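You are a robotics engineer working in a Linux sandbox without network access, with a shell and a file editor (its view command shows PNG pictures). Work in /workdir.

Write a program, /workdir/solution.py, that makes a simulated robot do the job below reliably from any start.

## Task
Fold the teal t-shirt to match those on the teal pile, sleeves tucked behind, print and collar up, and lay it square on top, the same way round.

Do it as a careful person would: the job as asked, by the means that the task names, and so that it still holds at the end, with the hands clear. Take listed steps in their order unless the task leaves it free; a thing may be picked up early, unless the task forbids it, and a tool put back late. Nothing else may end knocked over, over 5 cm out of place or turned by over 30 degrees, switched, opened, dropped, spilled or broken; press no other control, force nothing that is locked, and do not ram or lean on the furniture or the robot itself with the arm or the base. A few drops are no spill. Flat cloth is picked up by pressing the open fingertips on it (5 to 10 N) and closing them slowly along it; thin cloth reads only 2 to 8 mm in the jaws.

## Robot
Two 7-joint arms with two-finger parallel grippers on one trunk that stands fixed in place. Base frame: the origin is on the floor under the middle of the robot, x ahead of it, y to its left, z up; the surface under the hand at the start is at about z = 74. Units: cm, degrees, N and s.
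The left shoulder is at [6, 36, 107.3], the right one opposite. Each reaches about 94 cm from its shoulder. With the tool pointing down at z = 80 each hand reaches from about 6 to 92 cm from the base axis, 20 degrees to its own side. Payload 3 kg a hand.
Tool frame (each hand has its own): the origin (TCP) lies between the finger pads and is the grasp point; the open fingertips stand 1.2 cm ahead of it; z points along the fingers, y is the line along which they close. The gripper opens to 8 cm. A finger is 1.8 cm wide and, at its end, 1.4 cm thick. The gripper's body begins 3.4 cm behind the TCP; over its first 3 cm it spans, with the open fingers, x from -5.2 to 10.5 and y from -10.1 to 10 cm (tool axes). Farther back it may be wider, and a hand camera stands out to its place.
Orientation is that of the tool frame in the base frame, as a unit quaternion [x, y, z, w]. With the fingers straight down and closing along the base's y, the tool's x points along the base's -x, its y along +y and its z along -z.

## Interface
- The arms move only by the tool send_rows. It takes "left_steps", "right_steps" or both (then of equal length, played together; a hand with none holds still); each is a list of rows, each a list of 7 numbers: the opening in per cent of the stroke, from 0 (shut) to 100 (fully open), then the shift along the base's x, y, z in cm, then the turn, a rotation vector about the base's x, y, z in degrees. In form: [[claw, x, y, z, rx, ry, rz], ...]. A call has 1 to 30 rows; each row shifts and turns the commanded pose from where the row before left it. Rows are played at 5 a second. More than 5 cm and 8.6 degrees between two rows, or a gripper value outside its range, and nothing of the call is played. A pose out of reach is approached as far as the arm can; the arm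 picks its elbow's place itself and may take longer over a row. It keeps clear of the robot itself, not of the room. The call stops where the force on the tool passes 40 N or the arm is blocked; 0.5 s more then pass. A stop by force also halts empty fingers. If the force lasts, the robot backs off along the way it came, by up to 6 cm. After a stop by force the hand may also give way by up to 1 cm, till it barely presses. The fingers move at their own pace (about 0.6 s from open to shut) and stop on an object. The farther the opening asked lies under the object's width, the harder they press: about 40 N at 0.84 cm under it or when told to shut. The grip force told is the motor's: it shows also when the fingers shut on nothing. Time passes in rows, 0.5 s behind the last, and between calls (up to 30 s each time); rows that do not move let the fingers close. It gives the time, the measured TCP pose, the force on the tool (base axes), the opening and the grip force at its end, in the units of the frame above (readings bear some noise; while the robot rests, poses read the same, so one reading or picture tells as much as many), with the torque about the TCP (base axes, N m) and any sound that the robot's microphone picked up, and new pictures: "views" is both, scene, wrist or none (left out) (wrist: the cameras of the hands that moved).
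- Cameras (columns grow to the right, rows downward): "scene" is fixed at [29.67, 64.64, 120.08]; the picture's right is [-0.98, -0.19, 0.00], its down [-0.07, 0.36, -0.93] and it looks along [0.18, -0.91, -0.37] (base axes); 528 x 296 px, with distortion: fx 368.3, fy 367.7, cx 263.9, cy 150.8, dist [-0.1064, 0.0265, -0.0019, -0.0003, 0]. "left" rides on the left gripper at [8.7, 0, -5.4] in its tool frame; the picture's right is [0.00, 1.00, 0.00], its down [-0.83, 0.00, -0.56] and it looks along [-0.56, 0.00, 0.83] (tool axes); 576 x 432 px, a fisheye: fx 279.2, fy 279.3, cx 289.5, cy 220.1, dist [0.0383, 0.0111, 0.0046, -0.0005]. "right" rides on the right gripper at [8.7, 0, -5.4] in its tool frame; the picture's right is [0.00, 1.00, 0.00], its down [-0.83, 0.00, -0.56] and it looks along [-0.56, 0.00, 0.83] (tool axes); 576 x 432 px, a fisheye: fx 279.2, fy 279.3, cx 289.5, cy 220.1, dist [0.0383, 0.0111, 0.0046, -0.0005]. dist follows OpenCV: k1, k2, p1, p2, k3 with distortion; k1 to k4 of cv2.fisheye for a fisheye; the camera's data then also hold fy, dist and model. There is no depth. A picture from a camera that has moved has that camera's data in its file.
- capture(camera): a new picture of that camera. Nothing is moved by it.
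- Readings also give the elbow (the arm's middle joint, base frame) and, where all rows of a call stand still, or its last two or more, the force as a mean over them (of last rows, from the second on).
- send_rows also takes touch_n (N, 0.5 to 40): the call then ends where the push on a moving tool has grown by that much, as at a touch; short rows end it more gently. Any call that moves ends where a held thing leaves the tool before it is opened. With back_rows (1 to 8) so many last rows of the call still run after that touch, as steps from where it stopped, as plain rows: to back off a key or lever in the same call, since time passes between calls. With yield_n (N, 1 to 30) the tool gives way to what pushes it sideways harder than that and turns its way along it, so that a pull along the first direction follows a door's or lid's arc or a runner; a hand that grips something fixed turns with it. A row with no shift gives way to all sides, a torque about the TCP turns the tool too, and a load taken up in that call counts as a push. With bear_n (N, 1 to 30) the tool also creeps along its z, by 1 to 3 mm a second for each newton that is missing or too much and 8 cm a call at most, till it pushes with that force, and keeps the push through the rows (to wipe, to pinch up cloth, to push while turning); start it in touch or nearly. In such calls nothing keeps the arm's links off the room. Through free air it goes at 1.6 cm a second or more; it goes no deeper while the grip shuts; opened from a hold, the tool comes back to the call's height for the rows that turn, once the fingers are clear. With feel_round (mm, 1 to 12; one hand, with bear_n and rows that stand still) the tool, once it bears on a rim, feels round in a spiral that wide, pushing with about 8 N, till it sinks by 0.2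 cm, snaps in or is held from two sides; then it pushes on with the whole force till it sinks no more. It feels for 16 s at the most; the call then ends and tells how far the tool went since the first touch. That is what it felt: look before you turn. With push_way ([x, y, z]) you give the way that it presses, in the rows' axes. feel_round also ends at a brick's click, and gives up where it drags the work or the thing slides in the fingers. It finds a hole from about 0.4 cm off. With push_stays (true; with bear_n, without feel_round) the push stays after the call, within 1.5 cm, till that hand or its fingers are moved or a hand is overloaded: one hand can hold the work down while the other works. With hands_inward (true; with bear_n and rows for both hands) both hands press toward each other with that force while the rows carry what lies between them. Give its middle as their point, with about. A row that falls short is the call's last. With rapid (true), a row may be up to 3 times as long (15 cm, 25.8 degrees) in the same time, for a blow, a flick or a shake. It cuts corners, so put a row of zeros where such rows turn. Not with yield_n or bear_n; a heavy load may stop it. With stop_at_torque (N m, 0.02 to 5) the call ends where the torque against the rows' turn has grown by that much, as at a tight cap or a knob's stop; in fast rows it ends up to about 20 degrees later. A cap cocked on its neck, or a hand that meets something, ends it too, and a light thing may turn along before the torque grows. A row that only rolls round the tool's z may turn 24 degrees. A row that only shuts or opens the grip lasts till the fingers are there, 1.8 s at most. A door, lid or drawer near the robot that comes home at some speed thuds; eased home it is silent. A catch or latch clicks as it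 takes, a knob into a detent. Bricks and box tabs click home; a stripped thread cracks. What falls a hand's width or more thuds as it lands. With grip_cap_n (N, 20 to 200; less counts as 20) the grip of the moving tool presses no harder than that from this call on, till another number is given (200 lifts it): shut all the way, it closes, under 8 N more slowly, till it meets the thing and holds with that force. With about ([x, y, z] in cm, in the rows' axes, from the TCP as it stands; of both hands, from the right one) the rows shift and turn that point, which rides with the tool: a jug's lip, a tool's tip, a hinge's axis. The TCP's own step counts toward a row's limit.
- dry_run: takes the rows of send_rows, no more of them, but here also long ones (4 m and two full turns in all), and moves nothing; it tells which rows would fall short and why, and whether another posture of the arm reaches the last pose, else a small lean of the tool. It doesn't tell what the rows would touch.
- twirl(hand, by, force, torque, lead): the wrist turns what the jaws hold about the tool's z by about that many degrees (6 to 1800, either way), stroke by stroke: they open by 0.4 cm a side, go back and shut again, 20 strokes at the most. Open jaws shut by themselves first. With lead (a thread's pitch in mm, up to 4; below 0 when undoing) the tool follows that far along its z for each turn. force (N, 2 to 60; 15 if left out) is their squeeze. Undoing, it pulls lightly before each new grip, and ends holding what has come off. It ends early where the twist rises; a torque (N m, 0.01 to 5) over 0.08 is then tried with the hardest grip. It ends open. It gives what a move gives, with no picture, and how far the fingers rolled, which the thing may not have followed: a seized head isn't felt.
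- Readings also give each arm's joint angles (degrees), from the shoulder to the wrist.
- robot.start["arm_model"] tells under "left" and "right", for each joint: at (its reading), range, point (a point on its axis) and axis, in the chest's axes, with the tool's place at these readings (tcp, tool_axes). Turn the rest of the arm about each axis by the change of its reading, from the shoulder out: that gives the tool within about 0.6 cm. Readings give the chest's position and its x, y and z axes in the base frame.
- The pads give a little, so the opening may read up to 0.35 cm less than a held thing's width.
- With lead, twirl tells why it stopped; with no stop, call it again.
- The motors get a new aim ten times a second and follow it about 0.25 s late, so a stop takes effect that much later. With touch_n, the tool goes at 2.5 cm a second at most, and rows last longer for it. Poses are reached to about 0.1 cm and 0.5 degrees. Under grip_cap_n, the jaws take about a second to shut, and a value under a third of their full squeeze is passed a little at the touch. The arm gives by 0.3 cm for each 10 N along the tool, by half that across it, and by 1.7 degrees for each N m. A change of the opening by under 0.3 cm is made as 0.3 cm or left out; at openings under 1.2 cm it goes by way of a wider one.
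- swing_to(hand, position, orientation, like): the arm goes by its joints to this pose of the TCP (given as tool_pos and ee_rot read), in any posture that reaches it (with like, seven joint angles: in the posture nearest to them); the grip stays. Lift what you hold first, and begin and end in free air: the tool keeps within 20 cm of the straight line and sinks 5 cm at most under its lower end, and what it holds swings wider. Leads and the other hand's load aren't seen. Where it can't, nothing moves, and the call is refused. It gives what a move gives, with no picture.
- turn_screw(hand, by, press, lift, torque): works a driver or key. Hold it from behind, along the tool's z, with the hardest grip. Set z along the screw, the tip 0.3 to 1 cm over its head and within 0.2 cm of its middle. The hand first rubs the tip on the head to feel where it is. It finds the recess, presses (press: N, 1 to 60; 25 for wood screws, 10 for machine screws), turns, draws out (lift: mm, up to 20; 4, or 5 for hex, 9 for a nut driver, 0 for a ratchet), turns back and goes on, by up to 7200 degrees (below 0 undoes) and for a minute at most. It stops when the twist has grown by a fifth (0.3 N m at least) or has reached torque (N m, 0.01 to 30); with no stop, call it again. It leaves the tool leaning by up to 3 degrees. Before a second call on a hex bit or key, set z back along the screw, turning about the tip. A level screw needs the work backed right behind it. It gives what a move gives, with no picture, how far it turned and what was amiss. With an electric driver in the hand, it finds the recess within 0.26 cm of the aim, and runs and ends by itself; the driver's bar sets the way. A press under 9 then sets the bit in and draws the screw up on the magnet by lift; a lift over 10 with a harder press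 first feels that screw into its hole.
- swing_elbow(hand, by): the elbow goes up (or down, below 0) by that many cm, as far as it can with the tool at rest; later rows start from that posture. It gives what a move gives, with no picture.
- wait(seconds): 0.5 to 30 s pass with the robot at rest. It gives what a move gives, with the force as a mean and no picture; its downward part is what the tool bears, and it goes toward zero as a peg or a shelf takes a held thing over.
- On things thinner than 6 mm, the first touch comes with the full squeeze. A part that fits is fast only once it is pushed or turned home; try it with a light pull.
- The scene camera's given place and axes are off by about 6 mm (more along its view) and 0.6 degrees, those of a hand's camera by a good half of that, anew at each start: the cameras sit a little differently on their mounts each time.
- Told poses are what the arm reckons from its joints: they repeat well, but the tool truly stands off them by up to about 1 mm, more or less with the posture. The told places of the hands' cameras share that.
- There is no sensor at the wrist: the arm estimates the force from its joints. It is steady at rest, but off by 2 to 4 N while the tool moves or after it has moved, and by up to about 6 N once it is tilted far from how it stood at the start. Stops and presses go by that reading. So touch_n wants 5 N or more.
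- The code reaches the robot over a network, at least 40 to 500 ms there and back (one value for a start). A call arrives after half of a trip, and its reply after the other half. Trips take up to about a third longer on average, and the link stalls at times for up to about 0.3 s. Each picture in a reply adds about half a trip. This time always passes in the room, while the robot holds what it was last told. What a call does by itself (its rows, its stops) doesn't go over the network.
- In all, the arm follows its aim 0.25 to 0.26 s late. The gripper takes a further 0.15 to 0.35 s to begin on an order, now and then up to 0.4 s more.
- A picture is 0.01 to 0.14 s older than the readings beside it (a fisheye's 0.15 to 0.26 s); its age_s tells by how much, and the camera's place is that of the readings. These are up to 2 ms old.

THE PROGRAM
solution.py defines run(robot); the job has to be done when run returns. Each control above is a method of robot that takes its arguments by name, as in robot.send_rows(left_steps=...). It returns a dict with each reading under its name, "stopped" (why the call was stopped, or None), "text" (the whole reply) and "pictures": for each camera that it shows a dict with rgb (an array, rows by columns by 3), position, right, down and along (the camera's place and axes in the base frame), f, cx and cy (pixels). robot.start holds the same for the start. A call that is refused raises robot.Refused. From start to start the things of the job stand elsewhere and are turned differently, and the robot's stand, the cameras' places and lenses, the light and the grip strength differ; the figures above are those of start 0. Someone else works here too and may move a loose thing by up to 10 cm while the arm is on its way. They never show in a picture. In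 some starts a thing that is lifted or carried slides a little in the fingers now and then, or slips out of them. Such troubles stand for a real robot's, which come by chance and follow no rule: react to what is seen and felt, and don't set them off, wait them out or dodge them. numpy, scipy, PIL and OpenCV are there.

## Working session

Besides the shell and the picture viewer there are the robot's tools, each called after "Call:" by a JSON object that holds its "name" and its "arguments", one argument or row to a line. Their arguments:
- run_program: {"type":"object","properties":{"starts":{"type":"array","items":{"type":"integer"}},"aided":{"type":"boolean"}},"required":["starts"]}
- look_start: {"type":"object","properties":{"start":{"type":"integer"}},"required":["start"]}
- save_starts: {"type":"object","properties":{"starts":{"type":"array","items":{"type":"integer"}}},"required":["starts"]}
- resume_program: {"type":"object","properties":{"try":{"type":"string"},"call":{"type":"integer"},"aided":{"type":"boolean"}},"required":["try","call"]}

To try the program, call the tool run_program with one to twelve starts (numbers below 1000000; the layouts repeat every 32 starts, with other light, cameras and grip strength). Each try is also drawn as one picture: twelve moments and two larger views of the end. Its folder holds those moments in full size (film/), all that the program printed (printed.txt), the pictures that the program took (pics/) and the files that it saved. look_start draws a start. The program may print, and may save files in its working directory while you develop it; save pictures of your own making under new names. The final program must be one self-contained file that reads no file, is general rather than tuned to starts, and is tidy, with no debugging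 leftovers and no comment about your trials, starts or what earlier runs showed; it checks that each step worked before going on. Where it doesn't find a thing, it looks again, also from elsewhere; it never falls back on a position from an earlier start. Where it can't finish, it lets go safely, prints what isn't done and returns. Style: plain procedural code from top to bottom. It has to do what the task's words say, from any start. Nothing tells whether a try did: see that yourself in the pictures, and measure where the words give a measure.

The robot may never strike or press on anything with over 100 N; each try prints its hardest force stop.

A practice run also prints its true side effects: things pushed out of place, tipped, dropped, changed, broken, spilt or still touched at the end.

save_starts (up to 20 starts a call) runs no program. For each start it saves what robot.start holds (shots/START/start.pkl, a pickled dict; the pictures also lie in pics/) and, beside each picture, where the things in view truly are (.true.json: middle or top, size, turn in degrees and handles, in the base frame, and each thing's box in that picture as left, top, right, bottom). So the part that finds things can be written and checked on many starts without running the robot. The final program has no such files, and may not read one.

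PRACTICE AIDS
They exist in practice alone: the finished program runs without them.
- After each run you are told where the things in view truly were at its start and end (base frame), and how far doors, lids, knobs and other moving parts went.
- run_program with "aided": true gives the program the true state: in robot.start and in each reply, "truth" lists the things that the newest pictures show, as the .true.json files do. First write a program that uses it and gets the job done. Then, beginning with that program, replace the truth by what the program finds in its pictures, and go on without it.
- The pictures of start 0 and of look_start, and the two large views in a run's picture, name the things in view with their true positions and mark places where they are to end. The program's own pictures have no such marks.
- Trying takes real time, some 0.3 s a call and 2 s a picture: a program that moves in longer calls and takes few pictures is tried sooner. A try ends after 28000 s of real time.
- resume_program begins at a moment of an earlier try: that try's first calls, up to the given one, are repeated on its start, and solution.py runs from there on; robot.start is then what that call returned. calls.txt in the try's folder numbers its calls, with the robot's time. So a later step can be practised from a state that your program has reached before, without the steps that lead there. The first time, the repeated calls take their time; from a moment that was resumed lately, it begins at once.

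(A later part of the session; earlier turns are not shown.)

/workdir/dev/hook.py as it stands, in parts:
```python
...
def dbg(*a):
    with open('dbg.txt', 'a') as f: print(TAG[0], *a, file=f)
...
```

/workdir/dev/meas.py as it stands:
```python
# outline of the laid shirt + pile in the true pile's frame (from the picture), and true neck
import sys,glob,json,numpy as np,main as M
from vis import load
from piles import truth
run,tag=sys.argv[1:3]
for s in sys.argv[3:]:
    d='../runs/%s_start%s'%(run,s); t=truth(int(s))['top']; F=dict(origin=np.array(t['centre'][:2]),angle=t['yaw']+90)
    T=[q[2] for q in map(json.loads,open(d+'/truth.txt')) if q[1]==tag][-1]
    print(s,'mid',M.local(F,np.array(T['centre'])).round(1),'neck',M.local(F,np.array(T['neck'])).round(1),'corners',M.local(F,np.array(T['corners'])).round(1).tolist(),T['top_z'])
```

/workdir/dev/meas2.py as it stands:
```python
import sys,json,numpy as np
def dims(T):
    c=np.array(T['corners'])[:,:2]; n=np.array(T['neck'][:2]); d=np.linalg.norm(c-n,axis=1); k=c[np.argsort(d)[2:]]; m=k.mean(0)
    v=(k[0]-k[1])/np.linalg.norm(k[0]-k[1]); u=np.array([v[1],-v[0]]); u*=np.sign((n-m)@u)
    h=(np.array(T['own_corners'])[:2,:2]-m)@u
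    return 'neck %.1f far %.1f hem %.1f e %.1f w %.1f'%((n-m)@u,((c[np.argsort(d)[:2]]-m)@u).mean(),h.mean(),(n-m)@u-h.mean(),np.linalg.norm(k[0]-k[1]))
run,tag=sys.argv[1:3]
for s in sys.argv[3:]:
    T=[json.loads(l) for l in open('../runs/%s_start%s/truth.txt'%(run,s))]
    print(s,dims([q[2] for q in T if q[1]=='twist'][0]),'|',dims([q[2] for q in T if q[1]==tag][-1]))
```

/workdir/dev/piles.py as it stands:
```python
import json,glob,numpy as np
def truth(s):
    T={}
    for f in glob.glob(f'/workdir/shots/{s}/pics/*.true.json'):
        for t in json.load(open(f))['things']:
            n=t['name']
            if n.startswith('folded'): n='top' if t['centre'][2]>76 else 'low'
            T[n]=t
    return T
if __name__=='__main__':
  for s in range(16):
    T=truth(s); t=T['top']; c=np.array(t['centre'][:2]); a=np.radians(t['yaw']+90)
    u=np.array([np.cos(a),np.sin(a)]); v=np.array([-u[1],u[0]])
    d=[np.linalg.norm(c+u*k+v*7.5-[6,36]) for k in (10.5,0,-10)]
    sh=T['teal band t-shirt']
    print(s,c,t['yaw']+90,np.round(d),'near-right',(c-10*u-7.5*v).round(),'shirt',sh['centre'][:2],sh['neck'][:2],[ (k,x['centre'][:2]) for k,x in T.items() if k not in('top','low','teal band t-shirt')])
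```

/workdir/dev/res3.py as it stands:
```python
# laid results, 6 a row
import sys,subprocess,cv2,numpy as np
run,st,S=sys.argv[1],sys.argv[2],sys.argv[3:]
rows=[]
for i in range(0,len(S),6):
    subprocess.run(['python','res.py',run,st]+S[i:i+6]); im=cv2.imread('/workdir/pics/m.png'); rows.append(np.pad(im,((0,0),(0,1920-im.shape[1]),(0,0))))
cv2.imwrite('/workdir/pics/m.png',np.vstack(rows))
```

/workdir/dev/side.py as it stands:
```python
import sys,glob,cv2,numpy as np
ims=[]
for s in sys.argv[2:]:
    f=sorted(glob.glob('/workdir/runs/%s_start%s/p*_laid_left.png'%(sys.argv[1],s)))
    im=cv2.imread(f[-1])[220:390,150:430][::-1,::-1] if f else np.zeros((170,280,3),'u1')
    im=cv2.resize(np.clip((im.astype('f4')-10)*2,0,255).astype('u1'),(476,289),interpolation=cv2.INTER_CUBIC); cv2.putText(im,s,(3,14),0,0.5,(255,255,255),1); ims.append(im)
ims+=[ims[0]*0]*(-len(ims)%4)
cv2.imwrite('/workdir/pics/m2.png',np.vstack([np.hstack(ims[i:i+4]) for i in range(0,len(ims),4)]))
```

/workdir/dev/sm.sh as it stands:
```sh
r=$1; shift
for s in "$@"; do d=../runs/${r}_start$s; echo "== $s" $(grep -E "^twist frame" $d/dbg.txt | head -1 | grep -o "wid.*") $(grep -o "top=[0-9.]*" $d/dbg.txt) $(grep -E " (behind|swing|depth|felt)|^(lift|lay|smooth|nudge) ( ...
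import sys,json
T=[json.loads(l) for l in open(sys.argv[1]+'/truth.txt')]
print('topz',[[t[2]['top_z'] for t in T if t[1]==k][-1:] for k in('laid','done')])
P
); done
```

Call:
{"name": "run_program", "arguments": {
  "starts": [5,8,2,7,4,14,1,11,15,12,3,13],
  "aided": true
}}

```text
start 5: the program ran to its end; ended at 184 s after 58 calls; force stops 1, the hardest at 40 N; side effects: none; picture: runs/020_start5/film.png
truly, at the start (base frame, cm): teal band t-shirt middle [55.9, 3.4, 74.2], its own corners (two of the hem, then the upper outer ends) [[37.6, -18.6, 74.2], [29.3, 13.7, 74.2], [60.7, 30.7, 74.3], [73.3, -18.2, 74.3]], the middle of its top edge [75.5, 8.4, 74.2], 100% lying open; folded teal t-shirt middle [40.5, -34.1, 77.1], turned -92.0 degrees; folded teal t-shirt middle [41.5, -34.0, 75.0], turned -95.0 degrees; cleaning caddy middle [45.6, 49.0, 75.3], turned -90.0 degrees
truly, at the end (base frame, cm): teal band t-shirt middle [40.3, -33.8, 79.5], its own corners (two of the hem, then the upper outer ends) [[50.0, -29.2, 79.9], [48.8, -37.2, 79.1], [42.4, -28.5, 80.3], [41.9, -37.0, 78.6]], the middle of its top edge [51.1, -35.5, 79.1], 26% lying open; folded teal t-shirt middle [40.5, -34.1, 77.1], turned -92.0 degrees; folded teal t-shirt middle [41.5, -34.0, 75.0], turned -95.0 degrees

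start 8: the program ran to its end; ended at 201 s after 68 calls; force stops 1, the hardest at 40 N; side effects: none; picture: runs/020_start8/film.png
truly, at the start (base frame, cm): teal band t-shirt middle [54.3, 1.5, 74.2], its own corners (two of the hem, then the upper outer ends) [[28.6, -10.9, 74.2], [34.4, 21.9, 74.2], [70.0, 24.4, 74.3], [61.2, -25.4, 74.3]], the middle of its top edge [74.3, -2.0, 74.2], 100% lying open; folded teal t-shirt middle [42.8, -37.0, 77.1], turned -114.0 degrees; folded teal t-shirt middle [43.7, -36.6, 75.0], turned -117.0 degrees; cleaning caddy middle [45.6, 49.0, 75.3], turned -90.0 degrees
truly, at the end (base frame, cm): teal band t-shirt middle [42.8, -36.6, 79.4], its own corners (two of the hem, then the upper outer ends) [[52.5, -37.9, 79.2], [48.0, -43.2, 79.0], [47.7, -32.7, 79.8], [42.6, -41.9, 79.1]], the middle of its top edge [52.8, -42.1, 78.3], 28% lying open; folded teal t-shirt middle [42.8, -37.0, 77.1], turned -114.0 degrees; folded teal t-shirt middle [43.7, -36.6, 75.0], turned -117.0 degrees

start 2: the program ran to its end; ended at 177 s after 58 calls; force stops 1, the hardest at 40 N; side effects: none; picture: runs/020_start2/film.png
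truly, at the start (base frame, cm): teal band t-shirt middle [54.9, 1.9, 74.2], its own corners (two of the hem, then the upper outer ends) [[29.5, -11.0, 74.2], [34.6, 21.9, 74.2], [70.1, 25.1, 74.3], [62.4, -24.8, 74.3]], the middle of its top edge [74.9, -1.2, 74.2], 100% lying open; folded teal t-shirt middle [44.0, -42.3, 77.1], turned -97.0 degrees; cleaning caddy middle [45.6, 49.0, 75.3], turned -90.0 degrees; folded teal t-shirt middle [45.0, -42.6, 75.0], turned -99.0 degrees
truly, at the end (base frame, cm): teal band t-shirt middle [43.6, -42.1, 79.5], its own corners (two of the hem, then the upper outer ends) [[53.9, -38.8, 79.7], [51.8, -46.2, 79.2], [46.0, -39.9, 79.1], [43.8, -45.9, 79.4]], the middle of its top edge [53.8, -44.2, 79.3], 25% lying open; folded teal t-shirt middle [44.0, -42.3, 77.1], turned -97.0 degrees; folded teal t-shirt middle [45.0, -42.6, 75.0], turned -99.0 degrees

start 7: the program ran to its end; ended at 210 s after 68 calls; force stops 1, the hardest at 40 N; side effects: none; picture: runs/020_start7/film.png
truly, at the start (base frame, cm): teal band t-shirt middle [55.0, 4.9, 74.2], its own corners (two of the hem, then the upper outer ends) [[29.7, -8.2, 74.2], [34.5, 24.7, 74.2], [70.0, 28.3, 74.3], [62.7, -21.7, 74.3]], the middle of its top edge [75.1, 2.0, 74.2], 100% lying open; folded teal t-shirt middle [43.4, -36.1, 77.1], turned -99.0 degrees; folded teal t-shirt middle [44.4, -36.4, 75.0], turned -101.0 degrees; cleaning caddy middle [45.5, 49.0, 75.3], turned -90.0 degrees
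truly, at the end (base frame, cm): teal band t-shirt middle [42.8, -36.7, 79.5], its own corners (two of the hem, then the upper outer ends) [[52.2, -35.3, 79.3], [50.9, -40.5, 79.1], [45.9, -31.6, 79.5], [44.6, -41.5, 79.2]], the middle of its top edge [53.5, -39.3, 79.0], 26% lying open; folded teal t-shirt middle [43.4, -36.1, 77.1], turned -99.0 degrees; folded teal t-shirt middle [44.4, -36.4, 75.0], turned -101.0 degrees

start 4: the program ran to its end; ended at 219 s after 68 calls; force stops 1, the hardest at 40 N; side effects: none; picture: runs/020_start4/film.png
truly, at the start (base frame, cm): teal band t-shirt middle [59.2, 11.0, 74.2], its own corners (two of the hem, then the upper outer ends) [[32.1, 2.1, 74.2], [42.1, 33.9, 74.2], [77.7, 31.7, 74.3], [62.6, -16.5, 74.3]], the middle of its top edge [78.5, 5.0, 74.2], 100% lying open; folded teal t-shirt middle [51.9, -34.7, 77.1], turned -106.0 degrees; folded teal t-shirt middle [52.9, -34.6, 75.0], turned -109.0 degrees; cleaning caddy middle [50.5, 54.0, 75.3], turned -90.0 degrees
truly, at the end (base frame, cm): teal band t-shirt middle [51.7, -34.7, 79.3], its own corners (two of the hem, then the upper outer ends) [[62.0, -33.7, 79.6], [61.3, -39.5, 79.6], [53.1, -31.6, 79.0], [50.8, -38.2, 79.1]], the middle of its top edge [61.4, -38.3, 79.7], 28% lying open; folded teal t-shirt middle [51.9, -34.7, 77.1], turned -106.0 degrees; folded teal t-shirt middle [52.9, -34.6, 75.0], turned -109.0 degrees

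start 14: the program ran to its end; ended at 199 s after 68 calls; force stops 1, the hardest at 40 N; side effects: none; picture: runs/020_start14/film.png
truly, at the start (base frame, cm): teal band t-shirt middle [51.4, 3.6, 74.2], its own corners (two of the hem, then the upper outer ends) [[28.8, -13.7, 74.2], [27.7, 19.5, 74.2], [62.0, 29.2, 74.2], [63.7, -21.2, 74.3]], the middle of its top edge [71.7, 4.3, 74.2], 100% lying open; folded teal t-shirt middle [39.3, -38.9, 77.1], turned -81.0 degrees; folded teal t-shirt middle [40.4, -37.8, 75.0], turned -83.0 degrees; cleaning caddy middle [45.5, 49.0, 75.3], turned -90.0 degrees
truly, at the end (base frame, cm): teal band t-shirt middle [39.0, -38.6, 79.5], its own corners (two of the hem, then the upper outer ends) [[47.6, -33.2, 79.3], [49.1, -39.0, 79.9], [39.5, -32.1, 79.5], [40.3, -43.8, 79.0]], the middle of its top edge [49.1, -36.0, 78.9], 25% lying open; folded teal t-shirt middle [39.3, -38.9, 77.1], turned -81.0 degrees; folded teal t-shirt middle [40.4, -37.8, 75.0], turned -83.0 degrees

start 1: the program ran to its end; ended at 162 s after 57 calls; force stops 0; side effects: none; picture: runs/020_start1/film.png
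truly, at the start (base frame, cm): teal band t-shirt middle [57.4, 4.4, 74.2], its own corners (two of the hem, then the upper outer ends) [[32.5, -9.5, 74.2], [36.3, 23.6, 74.2], [71.7, 28.2, 74.3], [66.0, -21.9, 74.3]], the middle of its top edge [77.6, 2.2, 74.2], 100% lying open; folded teal t-shirt middle [50.7, -40.5, 77.1], turned -65.0 degrees; folded teal t-shirt middle [51.4, -39.9, 75.0], turned -67.0 degrees; cleaning caddy middle [45.5, 49.0, 75.3], turned -90.0 degrees
truly, at the end (base frame, cm): teal band t-shirt middle [49.9, -41.3, 79.4], its own corners (two of the hem, then the upper outer ends) [[56.7, -32.6, 79.2], [59.4, -40.2, 79.3], [49.3, -36.9, 79.4], [53.1, -42.9, 78.9]], the middle of its top edge [60.2, -37.4, 78.7], 28% lying open; folded teal t-shirt middle [50.7, -40.5, 77.1], turned -65.0 degrees; folded teal t-shirt middle [51.4, -39.9, 75.0], turned -67.0 degrees

start 11: the program ran to its end; ended at 209 s after 67 calls; force stops 0; side effects: none; picture: runs/020_start11/film.png
truly, at the start (base frame, cm): teal band t-shirt middle [52.3, 6.1, 74.2], its own corners (two of the hem, then the upper outer ends) [[30.0, -11.7, 74.2], [28.4, 21.6, 74.2], [62.6, 31.8, 74.3], [65.0, -18.6, 74.3]], the middle of its top edge [72.6, 7.0, 74.2], 100% lying open; folded teal t-shirt middle [43.8, -38.0, 77.1], turned -82.0 degrees; folded teal t-shirt middle [44.9, -37.0, 75.0], turned -85.0 degrees; cleaning caddy middle [45.5, 49.0, 75.3], turned -90.0 degrees
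truly, at the end (base frame, cm): teal band t-shirt middle [43.7, -37.5, 79.4], its own corners (two of the hem, then the upper outer ends) [[51.8, -34.6, 79.1], [52.8, -39.0, 79.1], [45.4, -31.2, 79.5], [46.0, -41.2, 79.2]], the middle of its top edge [51.3, -38.3, 81.5], 26% lying open; folded teal t-shirt middle [43.8, -38.0, 77.1], turned -82.0 degrees; folded teal t-shirt middle [44.9, -37.0, 75.0], turned -85.0 degrees

start 15: the program ran to its end; ended at 212 s after 67 calls; force stops 0; side effects: none; picture: runs/020_start15/film.png
truly, at the start (base frame, cm): teal band t-shirt middle [52.6, 9.0, 74.2], its own corners (two of the hem, then the upper outer ends) [[31.4, -10.1, 74.2], [27.8, 23.1, 74.2], [61.3, 35.3, 74.3], [66.7, -14.9, 74.3]], the middle of its top edge [72.8, 11.1, 74.2], 100% lying open; folded teal t-shirt middle [44.1, -34.3, 77.1], turned -99.0 degrees; folded teal t-shirt middle [45.1, -34.6, 75.0], turned -101.0 degrees; cleaning caddy middle [45.6, 54.0, 75.3], turned -90.0 degrees
truly, at the end (base frame, cm): teal band t-shirt middle [43.6, -33.8, 79.5], its own corners (two of the hem, then the upper outer ends) [[54.0, -33.4, 78.7], [51.8, -37.5, 78.8], [46.4, -29.3, 79.5], [43.7, -39.0, 79.9]], the middle of its top edge [53.8, -36.1, 78.3], 26% lying open; folded teal t-shirt middle [44.1, -34.3, 77.1], turned -99.0 degrees; folded teal t-shirt middle [45.1, -34.6, 75.0], turned -101.0 degrees

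start 12: the program ran to its end; ended at 204 s after 66 calls; force stops 0; side effects: none; picture: runs/020_start12/film.png
truly, at the start (base frame, cm): teal band t-shirt middle [48.7, 5.1, 74.2], its own corners (two of the hem, then the upper outer ends) [[26.1, -12.2, 74.2], [25.1, 21.1, 74.2], [59.4, 30.7, 74.3], [60.9, -19.7, 74.3]], the middle of its top edge [69.0, 5.7, 74.2], 100% lying open; cleaning caddy middle [45.5, 49.0, 75.3], turned -90.0 degrees; folded teal t-shirt middle [43.9, -39.9, 77.1], turned -79.0 degrees; folded teal t-shirt middle [45.0, -38.6, 75.0], turned -82.0 degrees
truly, at the end (base frame, cm): teal band t-shirt middle [43.4, -40.4, 79.5], its own corners (two of the hem, then the upper outer ends) [[50.6, -35.4, 79.0], [52.9, -41.2, 79.5], [43.0, -34.7, 79.5], [46.0, -43.4, 79.1]], the middle of its top edge [53.9, -39.4, 78.6], 26% lying open; folded teal t-shirt middle [43.9, -39.9, 77.1], turned -79.0 degrees; folded teal t-shirt middle [45.0, -38.6, 75.0], turned -82.0 degrees

start 3: the program ran to its end; ended at 178 s after 57 calls; force stops 0; side effects: none; picture: runs/020_start3/film.png
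truly, at the start (base frame, cm): teal band t-shirt middle [53.7, 6.5, 74.2], its own corners (two of the hem, then the upper outer ends) [[35.5, -15.5, 74.2], [27.1, 16.7, 74.2], [58.4, 33.8, 74.3], [71.2, -15.0, 74.3]], the middle of its top edge [73.3, 11.6, 74.2], 100% lying open; folded teal t-shirt middle [43.5, -38.2, 77.1], turned -103.0 degrees; folded teal t-shirt middle [44.4, -38.2, 75.0], turned -105.0 degrees; cleaning caddy middle [45.5, 49.0, 75.3], turned -90.0 degrees
truly, at the end (base frame, cm): teal band t-shirt middle [42.5, -38.1, 79.4], its own corners (two of the hem, then the upper outer ends) [[52.6, -36.5, 79.7], [51.8, -42.7, 79.6], [45.1, -33.3, 80.7], [41.7, -43.0, 79.2]], the middle of its top edge [51.2, -41.1, 78.7], 26% lying open; folded teal t-shirt middle [43.5, -38.2, 77.1], turned -103.0 degrees; folded teal t-shirt middle [44.4, -38.2, 75.0], turned -105.0 degrees

start 13: the program ran to its end; ended at 219 s after 70 calls; force stops 0; side effects: none; picture: runs/020_start13/film.png
truly, at the start (base frame, cm): teal band t-shirt middle [53.0, 0.6, 74.2], its own corners (two of the hem, then the upper outer ends) [[29.7, -15.8, 74.2], [30.1, 17.5, 74.2], [64.8, 25.7, 74.3], [64.2, -24.8, 74.3]], the middle of its top edge [73.3, 0.3, 74.2], 100% lying open; cleaning caddy middle [50.6, 44.0, 75.3], turned -90.0 degrees; folded teal t-shirt middle [52.0, -49.9, 77.1], turned -80.0 degrees; folded teal t-shirt middle [53.1, -48.7, 75.0], turned -83.0 degrees
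truly, at the end (base frame, cm): teal band t-shirt middle [52.6, -50.0, 79.4], its own corners (two of the hem, then the upper outer ends) [[61.3, -44.5, 79.2], [61.3, -50.8, 79.2], [53.7, -44.1, 79.6], [55.3, -52.4, 79.1]], the middle of its top edge [62.7, -50.3, 78.9], 25% lying open; folded teal t-shirt middle [52.0, -49.9, 77.1], turned -80.0 degrees; folded teal t-shirt middle [53.1, -48.7, 75.0], turned -83.0 degrees
```

```bash
cd /workdir/dev; S="5 8 2 7 4 14 1 11 15 12 3 13"; sed -i "s/^print('topz'.*/print('topz',[T[i][2]['top_z'] for i in range(len(T)) if T[i][1] in('laid','done')][::2])/" sm.sh; bash sm.sh 020 $S; python meas2.py 020 laid $S; sed -i "s/T=\[q\[2\] for q in map(json.loads,open(d+'\/truth.txt')) if q\[1\]==tag\]\[-1\]/T=[q[2] for q in map(json.loads,open(d+'\/truth.txt')) if q[1] in tag.split(',')][-1]/" meas.py; python meas.py 020 laid,done $S; python res3.py 020 laid,done $S >/dev/null; python side.py 020 $S
```

```text
== 5 wid=18.7 len=23.7 top=78.5 depth 6.6 pinch l0.75 r0.78 ok print -1.0 -0.0 1.5 print 1.2 -0.4 0.0 topz [81.7]
== 8 wid=18.8 len=24.6 top=77.7 depth 7.6 pinch l0.95 r0.84 ok print 1.0 -0.6 1.5 print 3.0 0.4 -3.0 print 1.6 0.1 -3.0 topz [81.8, 81.6]
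== 2 wid=18.8 len=24.2 top=77.9 depth 6.7 pinch l0.81 r0.84 ok print 0.4 -0.4 1.5 print 1.0 -0.6 1.5 topz [82.7]
== 7 wid=18.6 len=24.3 top=78.3 depth 7.3 pinch l0.73 r0.80 ok print -0.0 0.8 1.5 print 1.0 -1.4 1.5 print 1.0 -1.2 1.5 topz [82.4, 82.3]
== 4 wid=18.6 len=23.2 top=78.3 depth 5.5 pinch l0.80 r0.85 ok print -0.8 -0.4 1.5 print 0.9 -1.4 3.0 print 0.9 -1.0 3.0 topz [81.6, 81.4]
== 14 wid=18.8 len=24.4 top=78.3 depth 6.9 pinch l0.87 r0.90 ok print -0.8 -0.0 1.5 print 0.9 0.7 6.0 print 1.0 0.3 3.0 topz [83.4, 82.2]
== 1 wid=19.2 len=23.7 top=78.7 depth 6.2 pinch l0.76 r0.81 ok print -0.4 -0.0 1.5 print 0.4 -0.8 1.5 topz [81.8]
== 11 wid=18.9 len=24.1 top=77.9 depth 6.7 pinch l0.81 r0.86 ok print -0.0 0.2 1.5 print 2.4 -0.9 1.5 print 1.6 -0.4 0.0 topz [83.0, 83.2]
== 15 wid=18.3 len=23.7 top=77.9 depth 5.9 pinch l0.75 r0.82 ok print -0.2 -0.2 1.5 print 1.0 -0.5 -3.0 print 1.0 -0.5 -4.5 topz [82.0, 81.7]
== 12 wid=18.6 len=23.4 top=78.1 depth 5.8 pinch l0.59 r0.78 ok print -0.4 0.4 0.0 print 1.5 -2.0 7.5 print 1.1 -1.3 4.5 topz [82.2, 81.9]
== 3 wid=18.6 len=23.9 top=78.5 depth 6.1 pinch l0.77 r0.77 ok print 0.2 0.0 0.0 print 0.4 -0.4 1.5 topz [82.6]
== 13 wid=18.3 len=23.9 top=78.1 depth 6.7 pinch l0.92 r1.21 ok swing 17.0 print -0.0 0.2 3.0 print 2.3 -0.6 4.5 print 1.8 -0.7 3.0 topz [82.5, 82.6]
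5 neck 22.6 far 21.8 hem 18.4 e 4.1 w 18.9 | neck 19.9 far 19.2 hem 18.0 e 1.9 w 18.8
8 neck 22.8 far 22.1 hem 17.6 e 5.2 w 18.3 | neck 20.9 far 20.9 hem 17.4 e 3.5 w 17.9
2 neck 22.2 far 21.6 hem 18.5 e 3.6 w 17.6 | neck 19.5 far 19.1 hem 18.4 e 1.1 w 17.9
7 neck 22.4 far 21.7 hem 18.1 e 4.3 w 17.7 | neck 20.0 far 19.1 hem 17.8 e 2.2 w 18.0
4 neck 21.4 far 20.8 hem 18.9 e 2.5 w 18.9 | neck 19.7 far 20.0 hem 19.5 e 0.2 w 19.1
14 neck 22.1 far 21.7 hem 18.7 e 3.4 w 17.5 | neck 16.7 far 18.7 hem 18.5 e -1.9 w 17.7
1 neck 22.3 far 21.3 hem 18.3 e 4.0 w 19.7 | neck 20.0 far 19.5 hem 18.4 e 1.6 w 19.8
11 neck 22.4 far 21.7 hem 18.5 e 3.9 w 18.9 | neck 16.3 far 19.5 hem 17.7 e -1.4 w 18.9
15 neck 21.7 far 21.2 hem 18.8 e 2.9 w 17.8 | neck 19.6 far 19.8 hem 18.6 e 1.1 w 17.8
12 neck 22.1 far 21.4 hem 18.6 e 3.5 w 18.8 | neck 18.7 far 19.4 hem 17.0 e 1.7 w 18.8
3 neck 21.5 far 20.9 hem 18.1 e 3.4 w 17.7 | neck 18.1 far 19.4 hem 18.9 e -0.7 w 17.8
13 neck 22.4 far 21.6 hem 18.5 e 3.9 w 17.7 | neck 18.7 far 19.4 hem 17.8 e 1.0 w 17.6
5 mid [-0.2  0.3] neck [10.6 -1. ] corners [[-9.9, -8.5], [10.6, -8.2], [9.4, 8.9], [-8.5, 10.3]] 81.7
8 mid [-0.2  0.4] neck [11.2 -0.6] corners [[-10.9, -7.3], [7.1, -10.4], [11.1, 8.2], [-8.1, 10.4]] 81.6
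2 mid [-0.4  0.1] neck [10.  -0.7] corners [[-9.5, -9.0], [9.4, -8.4], [9.8, 9.1], [-9.7, 8.9]] 82.7
7 mid [-0.5 -0.7] neck [10.5 -1.6] corners [[-9.5, -9.5], [10.4, -8.9], [8.6, 7.8], [-9.6, 8.4]] 82.3
4 mid [-0.2 -0.1] neck [10.1 -0.8] corners [[-9.1, -9.8], [11.0, -8.2], [9.8, 9.4], [-10.0, 9.3]] 81.4
14 mid [-0.2  0.3] neck [10.1  1.3] corners [[-9.2, 8.9], [-9.1, -8.9], [10.0, -8.2], [9.1, 8.9]] 82.2
1 mid [-1.1 -0.4] neck [ 9.9 -1.2] corners [[-9.5, 9.4], [-10.6, -10.4], [9.6, -9.1], [9.4, 8.3]] 81.8
11 mid [-0.   0.5] neck [ 7.4 -1.3] corners [[-8.9, 10.2], [-9.3, -8.5], [10.3, -8.6], [9.7, 8.2]] 83.2
15 mid [-0.6  0.4] neck [ 9.9 -0.3] corners [[-10.1, -7.7], [9.1, -8.6], [10.8, 7.5], [-9.3, 10.1]] 81.7
12 mid [-0.6 -0.4] neck [ 9.9 -1.4] corners [[-9.4, 8.2], [-8.6, -10.2], [10.8, -8.2], [9.6, 8.1]] 81.9
3 mid [-1.  -0.1] neck [ 8.2 -1.1] corners [[-9.5, -9.0], [10.1, -8.2], [8.5, 8.9], [-10.7, 8.8]] 82.6
13 mid [ 0.6 -0.2] neck [10.5 -2.3] corners [[-8.9, 8.6], [-7.8, -9.1], [11.5, -8.1], [10.4, 8.9]] 82.6
```

View /workdir/pics/m.png

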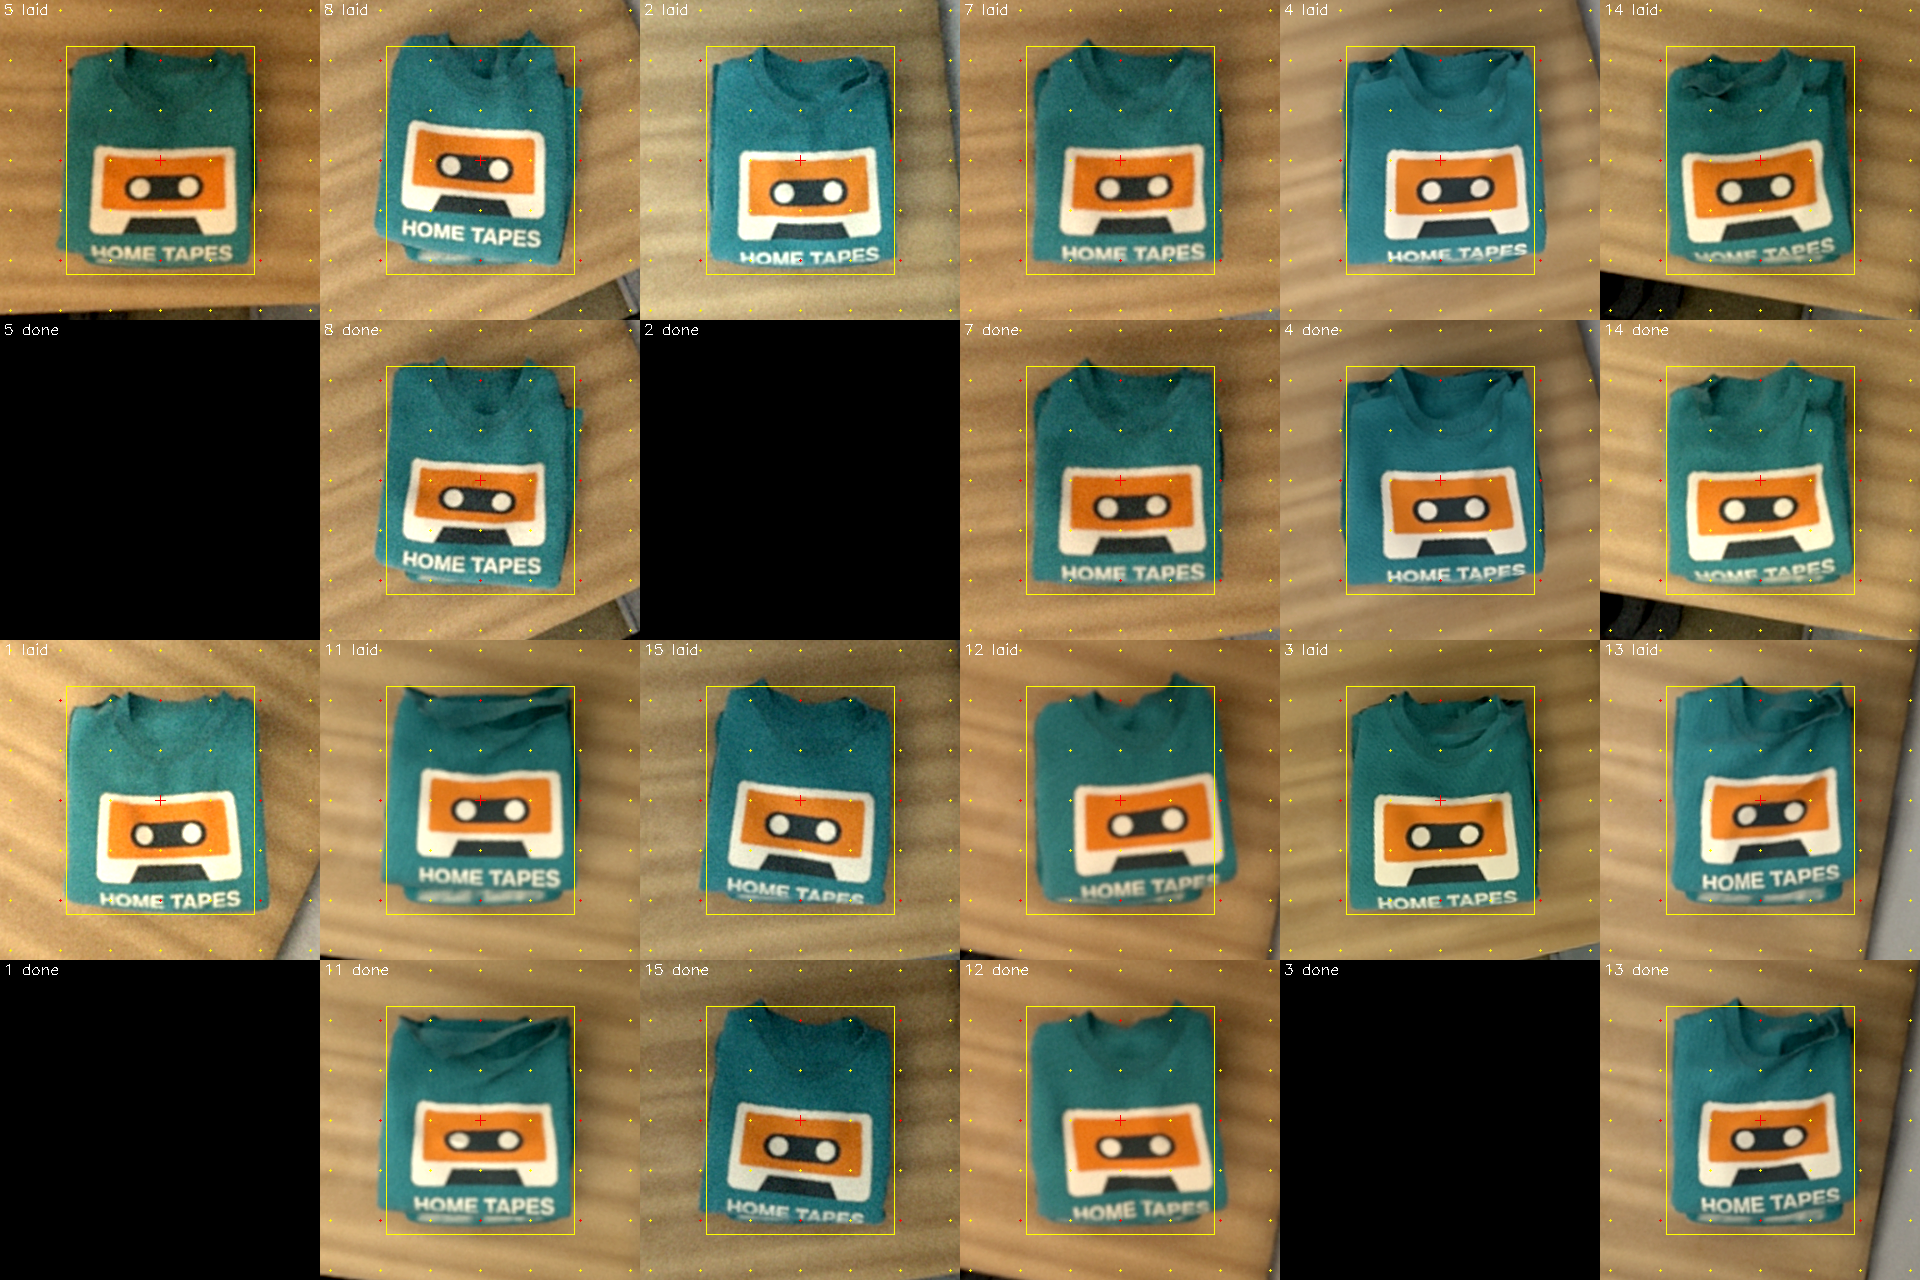

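View /workdir/pics/m2.png

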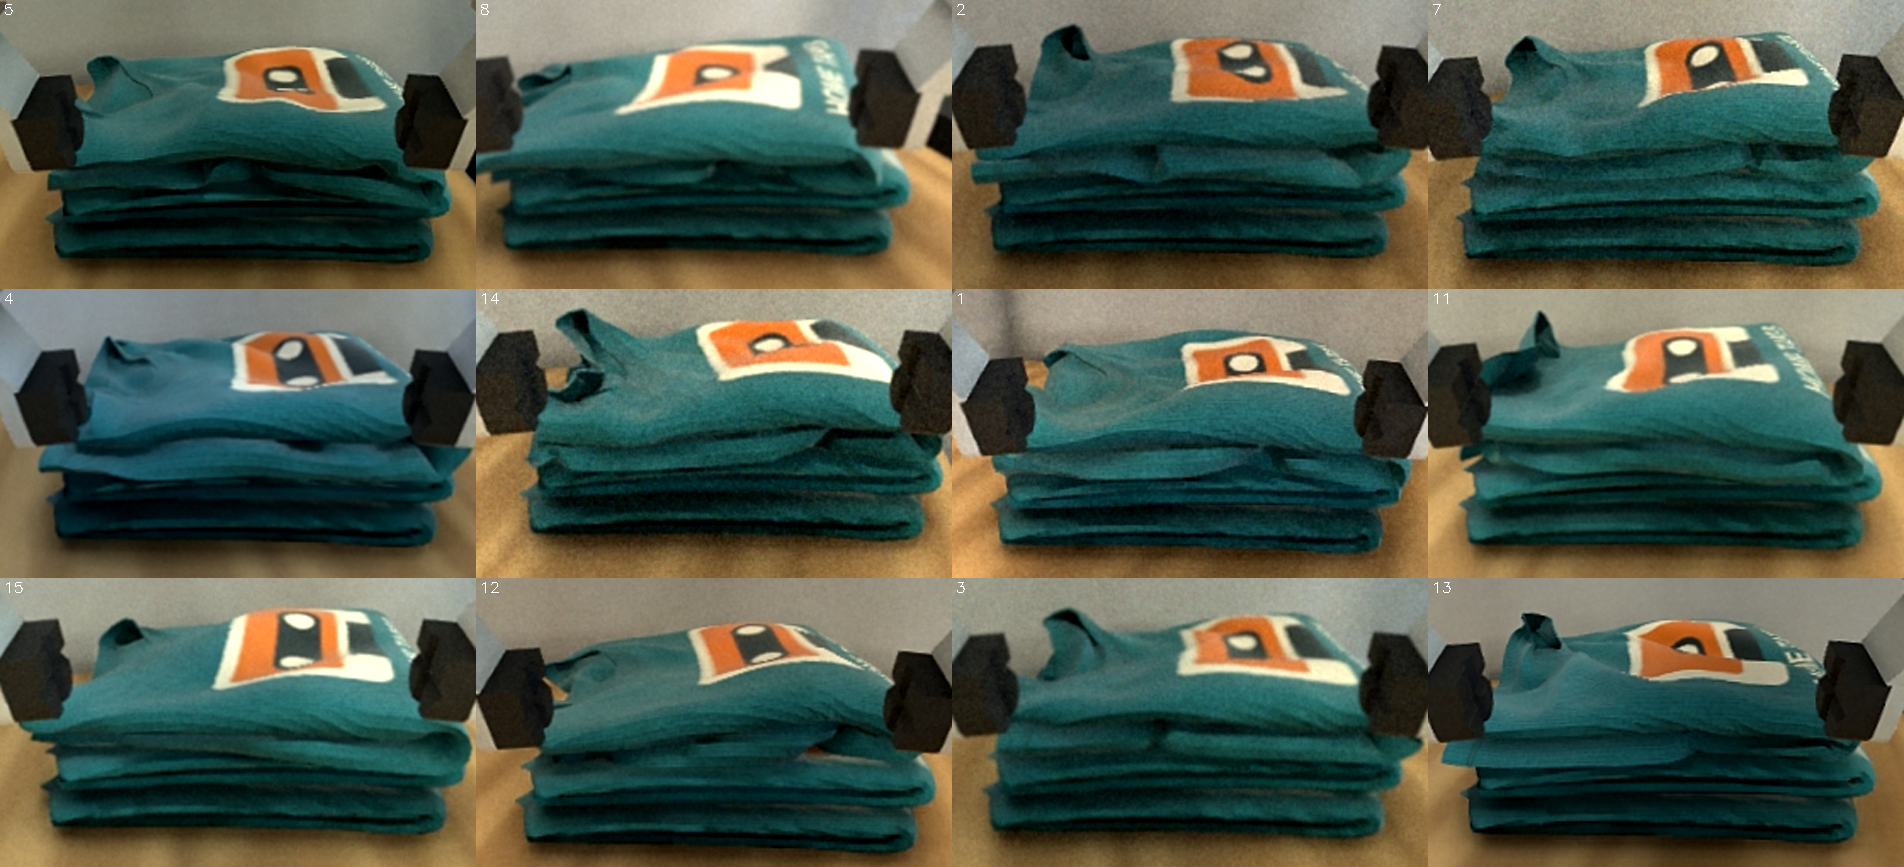

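```bash
cd /workdir/dev; python - <<'E'
import glob,cv2,numpy as np
rows=[]
for k in (0,):
  for S in ((2,3,13),(7,11,14)):
    r=[]
    for s in S:
        f=sorted(glob.glob('../runs/020_start%d/p*_lay_left.png'%s))[0]
        im=cv2.imread(f); r.append(np.clip((im.astype('f4')-10)*1.8,0,255).astype('u1'))
    rows.append(np.hstack(r))
cv2.imwrite('../pics/m3.png',np.vstack(rows))
E
```

```text
(no output)
```

View /workdir/pics/m3.png

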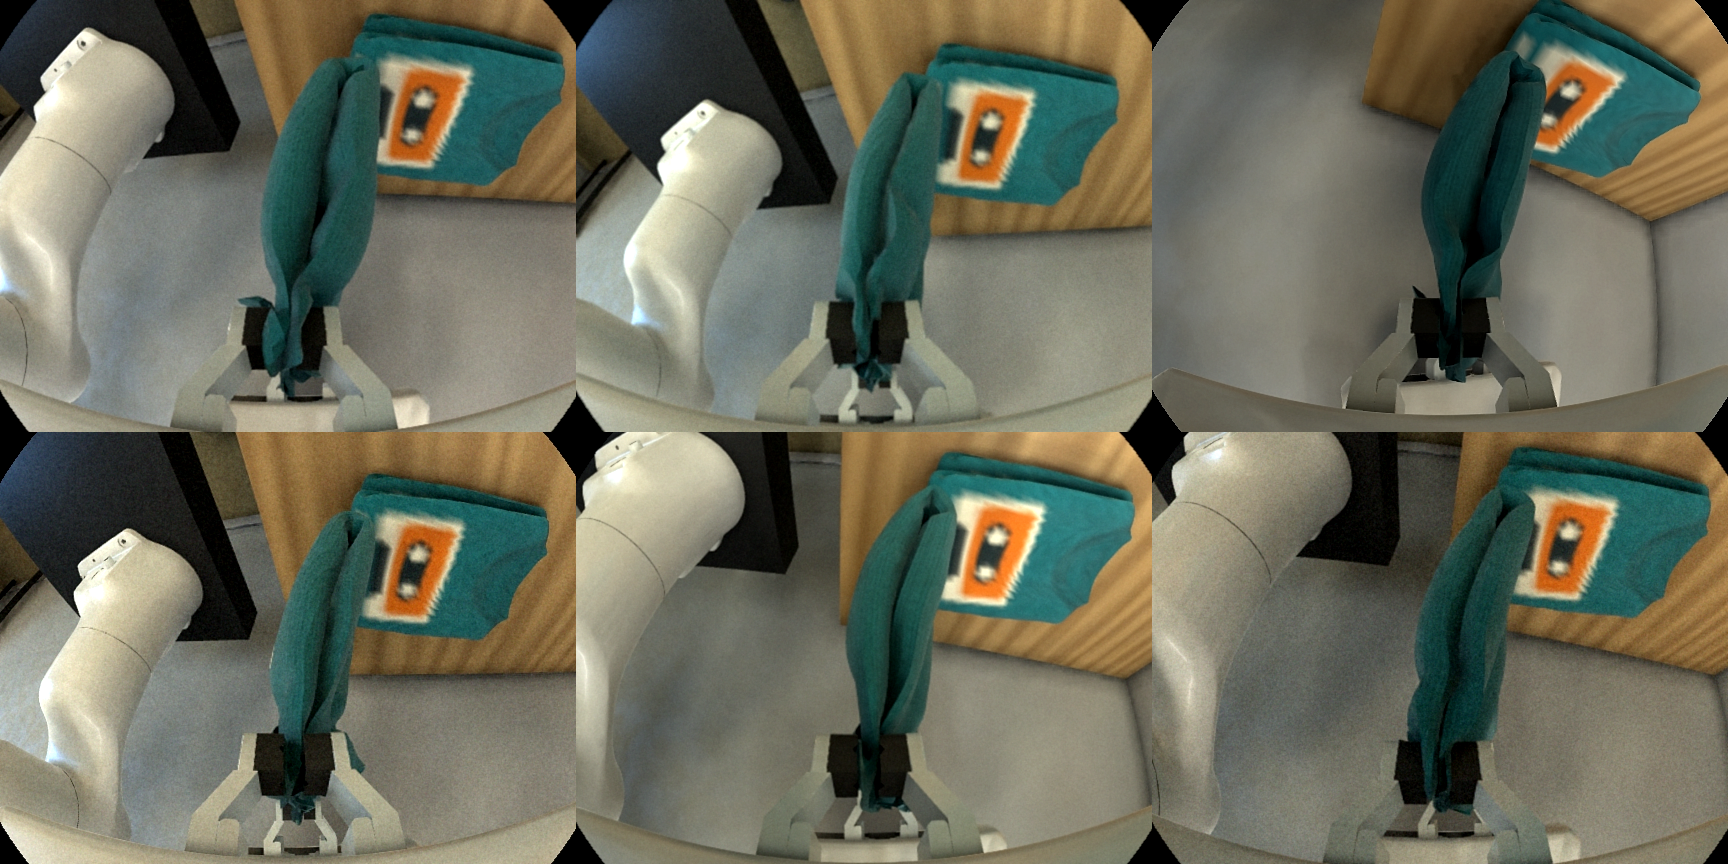

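```bash
cd /workdir/dev; S="2 9 4 13 15 6 0 7 11 12 1 3"; python res3.py 018 laid,done $S >/dev/null; python -c "
import cv2; im=cv2.imread('../pics/m.png'); cv2.imwrite('../pics/m.png',cv2.resize(im,None,fx=.75,fy=.75,interpolation=cv2.INTER_AREA))"; grep -h felt ../runs/018_start{2,9,4,13,15,6,0,7,11,12,1,3}/dbg.txt | tr '\n' ' '
```

```text
smooth felt 80.04 smooth felt 79.75 smooth felt 80.29 smooth felt 80.28 smooth felt 79.31 smooth felt 80.29 smooth felt 79.9 smooth felt 80.74 smooth felt 79.7 smooth felt 80.48 smooth felt 80.92 smooth felt 80.38 
```

View /workdir/pics/m.png

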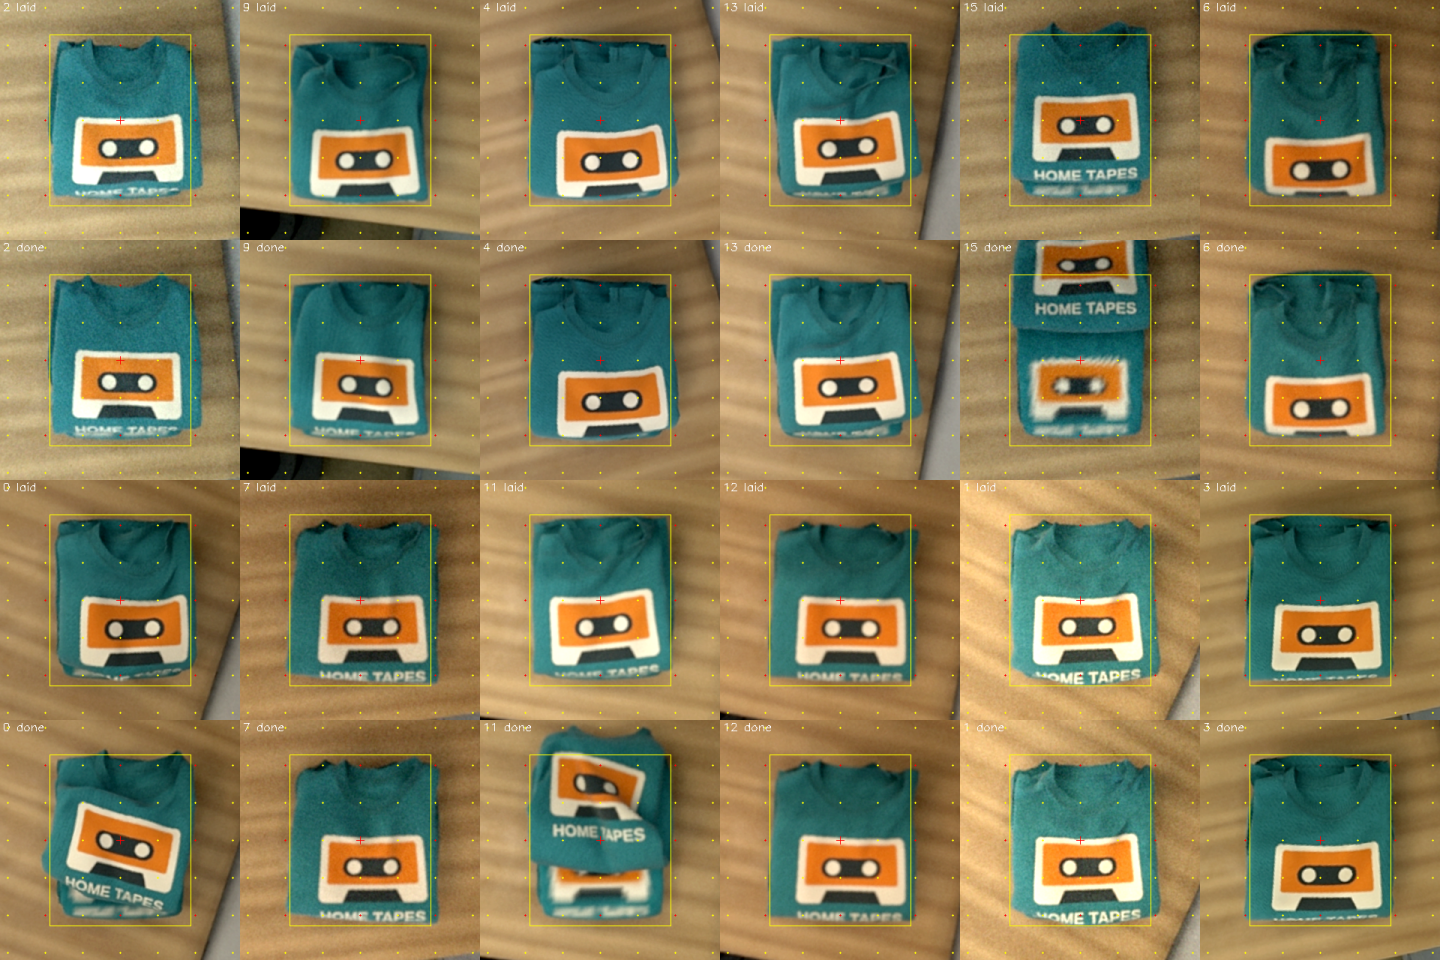

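```bash
cd /workdir/dev; python - <<'E'
import json,glob,numpy as np,re
R=[]
for d in sorted(glob.glob('../runs/019_*')+glob.glob('../runs/020_*')):
    T=[json.loads(l) for l in open(d+'/truth.txt')]
    L=open(d+'/dbg.txt').read().split('\n'); num=lambda l:[float(q) for q in re.findall(r'-?\d+\.?\d*',l.split(' ',2)[2])]
    x,y,a,w,l=num([k for k in L if k.startswith('twist frame')][0]); v=np.array([-np.sin(np.radians(a)),np.cos(np.radians(a))])
    t=[q[2] for q in T if q[1]=='twist'][0]; c=np.array(t['corners'])[:,:2]; n=np.array(t['neck'][:2]); o=np.argsort(np.linalg.norm(c-n,axis=1))
    r=[(n-c.mean(0))@v,(n-c[o[:2]].mean(0))@v,(n-[x,y])@v,np.linalg.norm(c[o[0]]-c[o[1]]),np.linalg.norm(c[o[2]]-c[o[3]])]; R.append(r); print(d[8:],np.round(r,1))
print(np.mean(R,0),np.std(R,0))
E
```

```text
019_start0 [ 1.   0.5  1.3 17.4 17.7]
019_start10 [ 1.   0.7 -0.1 17.  18.9]
019_start13 [ 0.1  0.1  1.  18.  18.5]
019_start14 [-0.3 -0.3 -0.7 17.1 18.5]
019_start15 [ 0.5  0.1 -0.  17.5 17.7]
019_start2 [ 0.9  0.7  0.1 17.  18.4]
019_start4 [ 1.7  1.5  1.3 19.  18.7]
019_start5 [ 1.3  0.9  2.2 18.3 18.3]
019_start6 [ 0.3  0.3 -1.  17.  17.6]
019_start7 [ 0.1  0.2 -0.3 17.8 17.6]
019_start8 [ 1.   0.9  1.8 18.3 18.7]
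019_start9 [ 1.   1.   0.  16.4 18.5]
020_start1 [ 0.8  0.3  0.6 18.9 19.7]
020_start11 [ 1.1  0.9  0.9 17.9 18.9]
020_start12 [ 1.5  1.1  1.5 18.2 18.8]
020_start13 [ 0.2  0.1  0.8 18.  17.7]
020_start14 [-0.2 -0.  -0.8 16.4 17.5]
020_start15 [ 0.9  0.4  0.1 17.3 17.8]
020_start2 [ 0.3  0.5 -0.5 17.2 17.6]
020_start3 [ 0.7  0.3 -0.1 17.1 17.7]
020_start4 [ 1.2  0.9  0.9 18.2 18.9]
020_start5 [ 0.9  0.8  0.9 17.9 18.9]
020_start7 [ 0.8  0.3  0.9 17.8 17.7]
020_start8 [-0.   0.2  0.6 17.8 18.3]
[ 0.70058089  0.51292024  0.48386603 17.65310744 18.27992204] [0.52944797 0.41282073 0.82249964 0.66417687 0.59149532]
```

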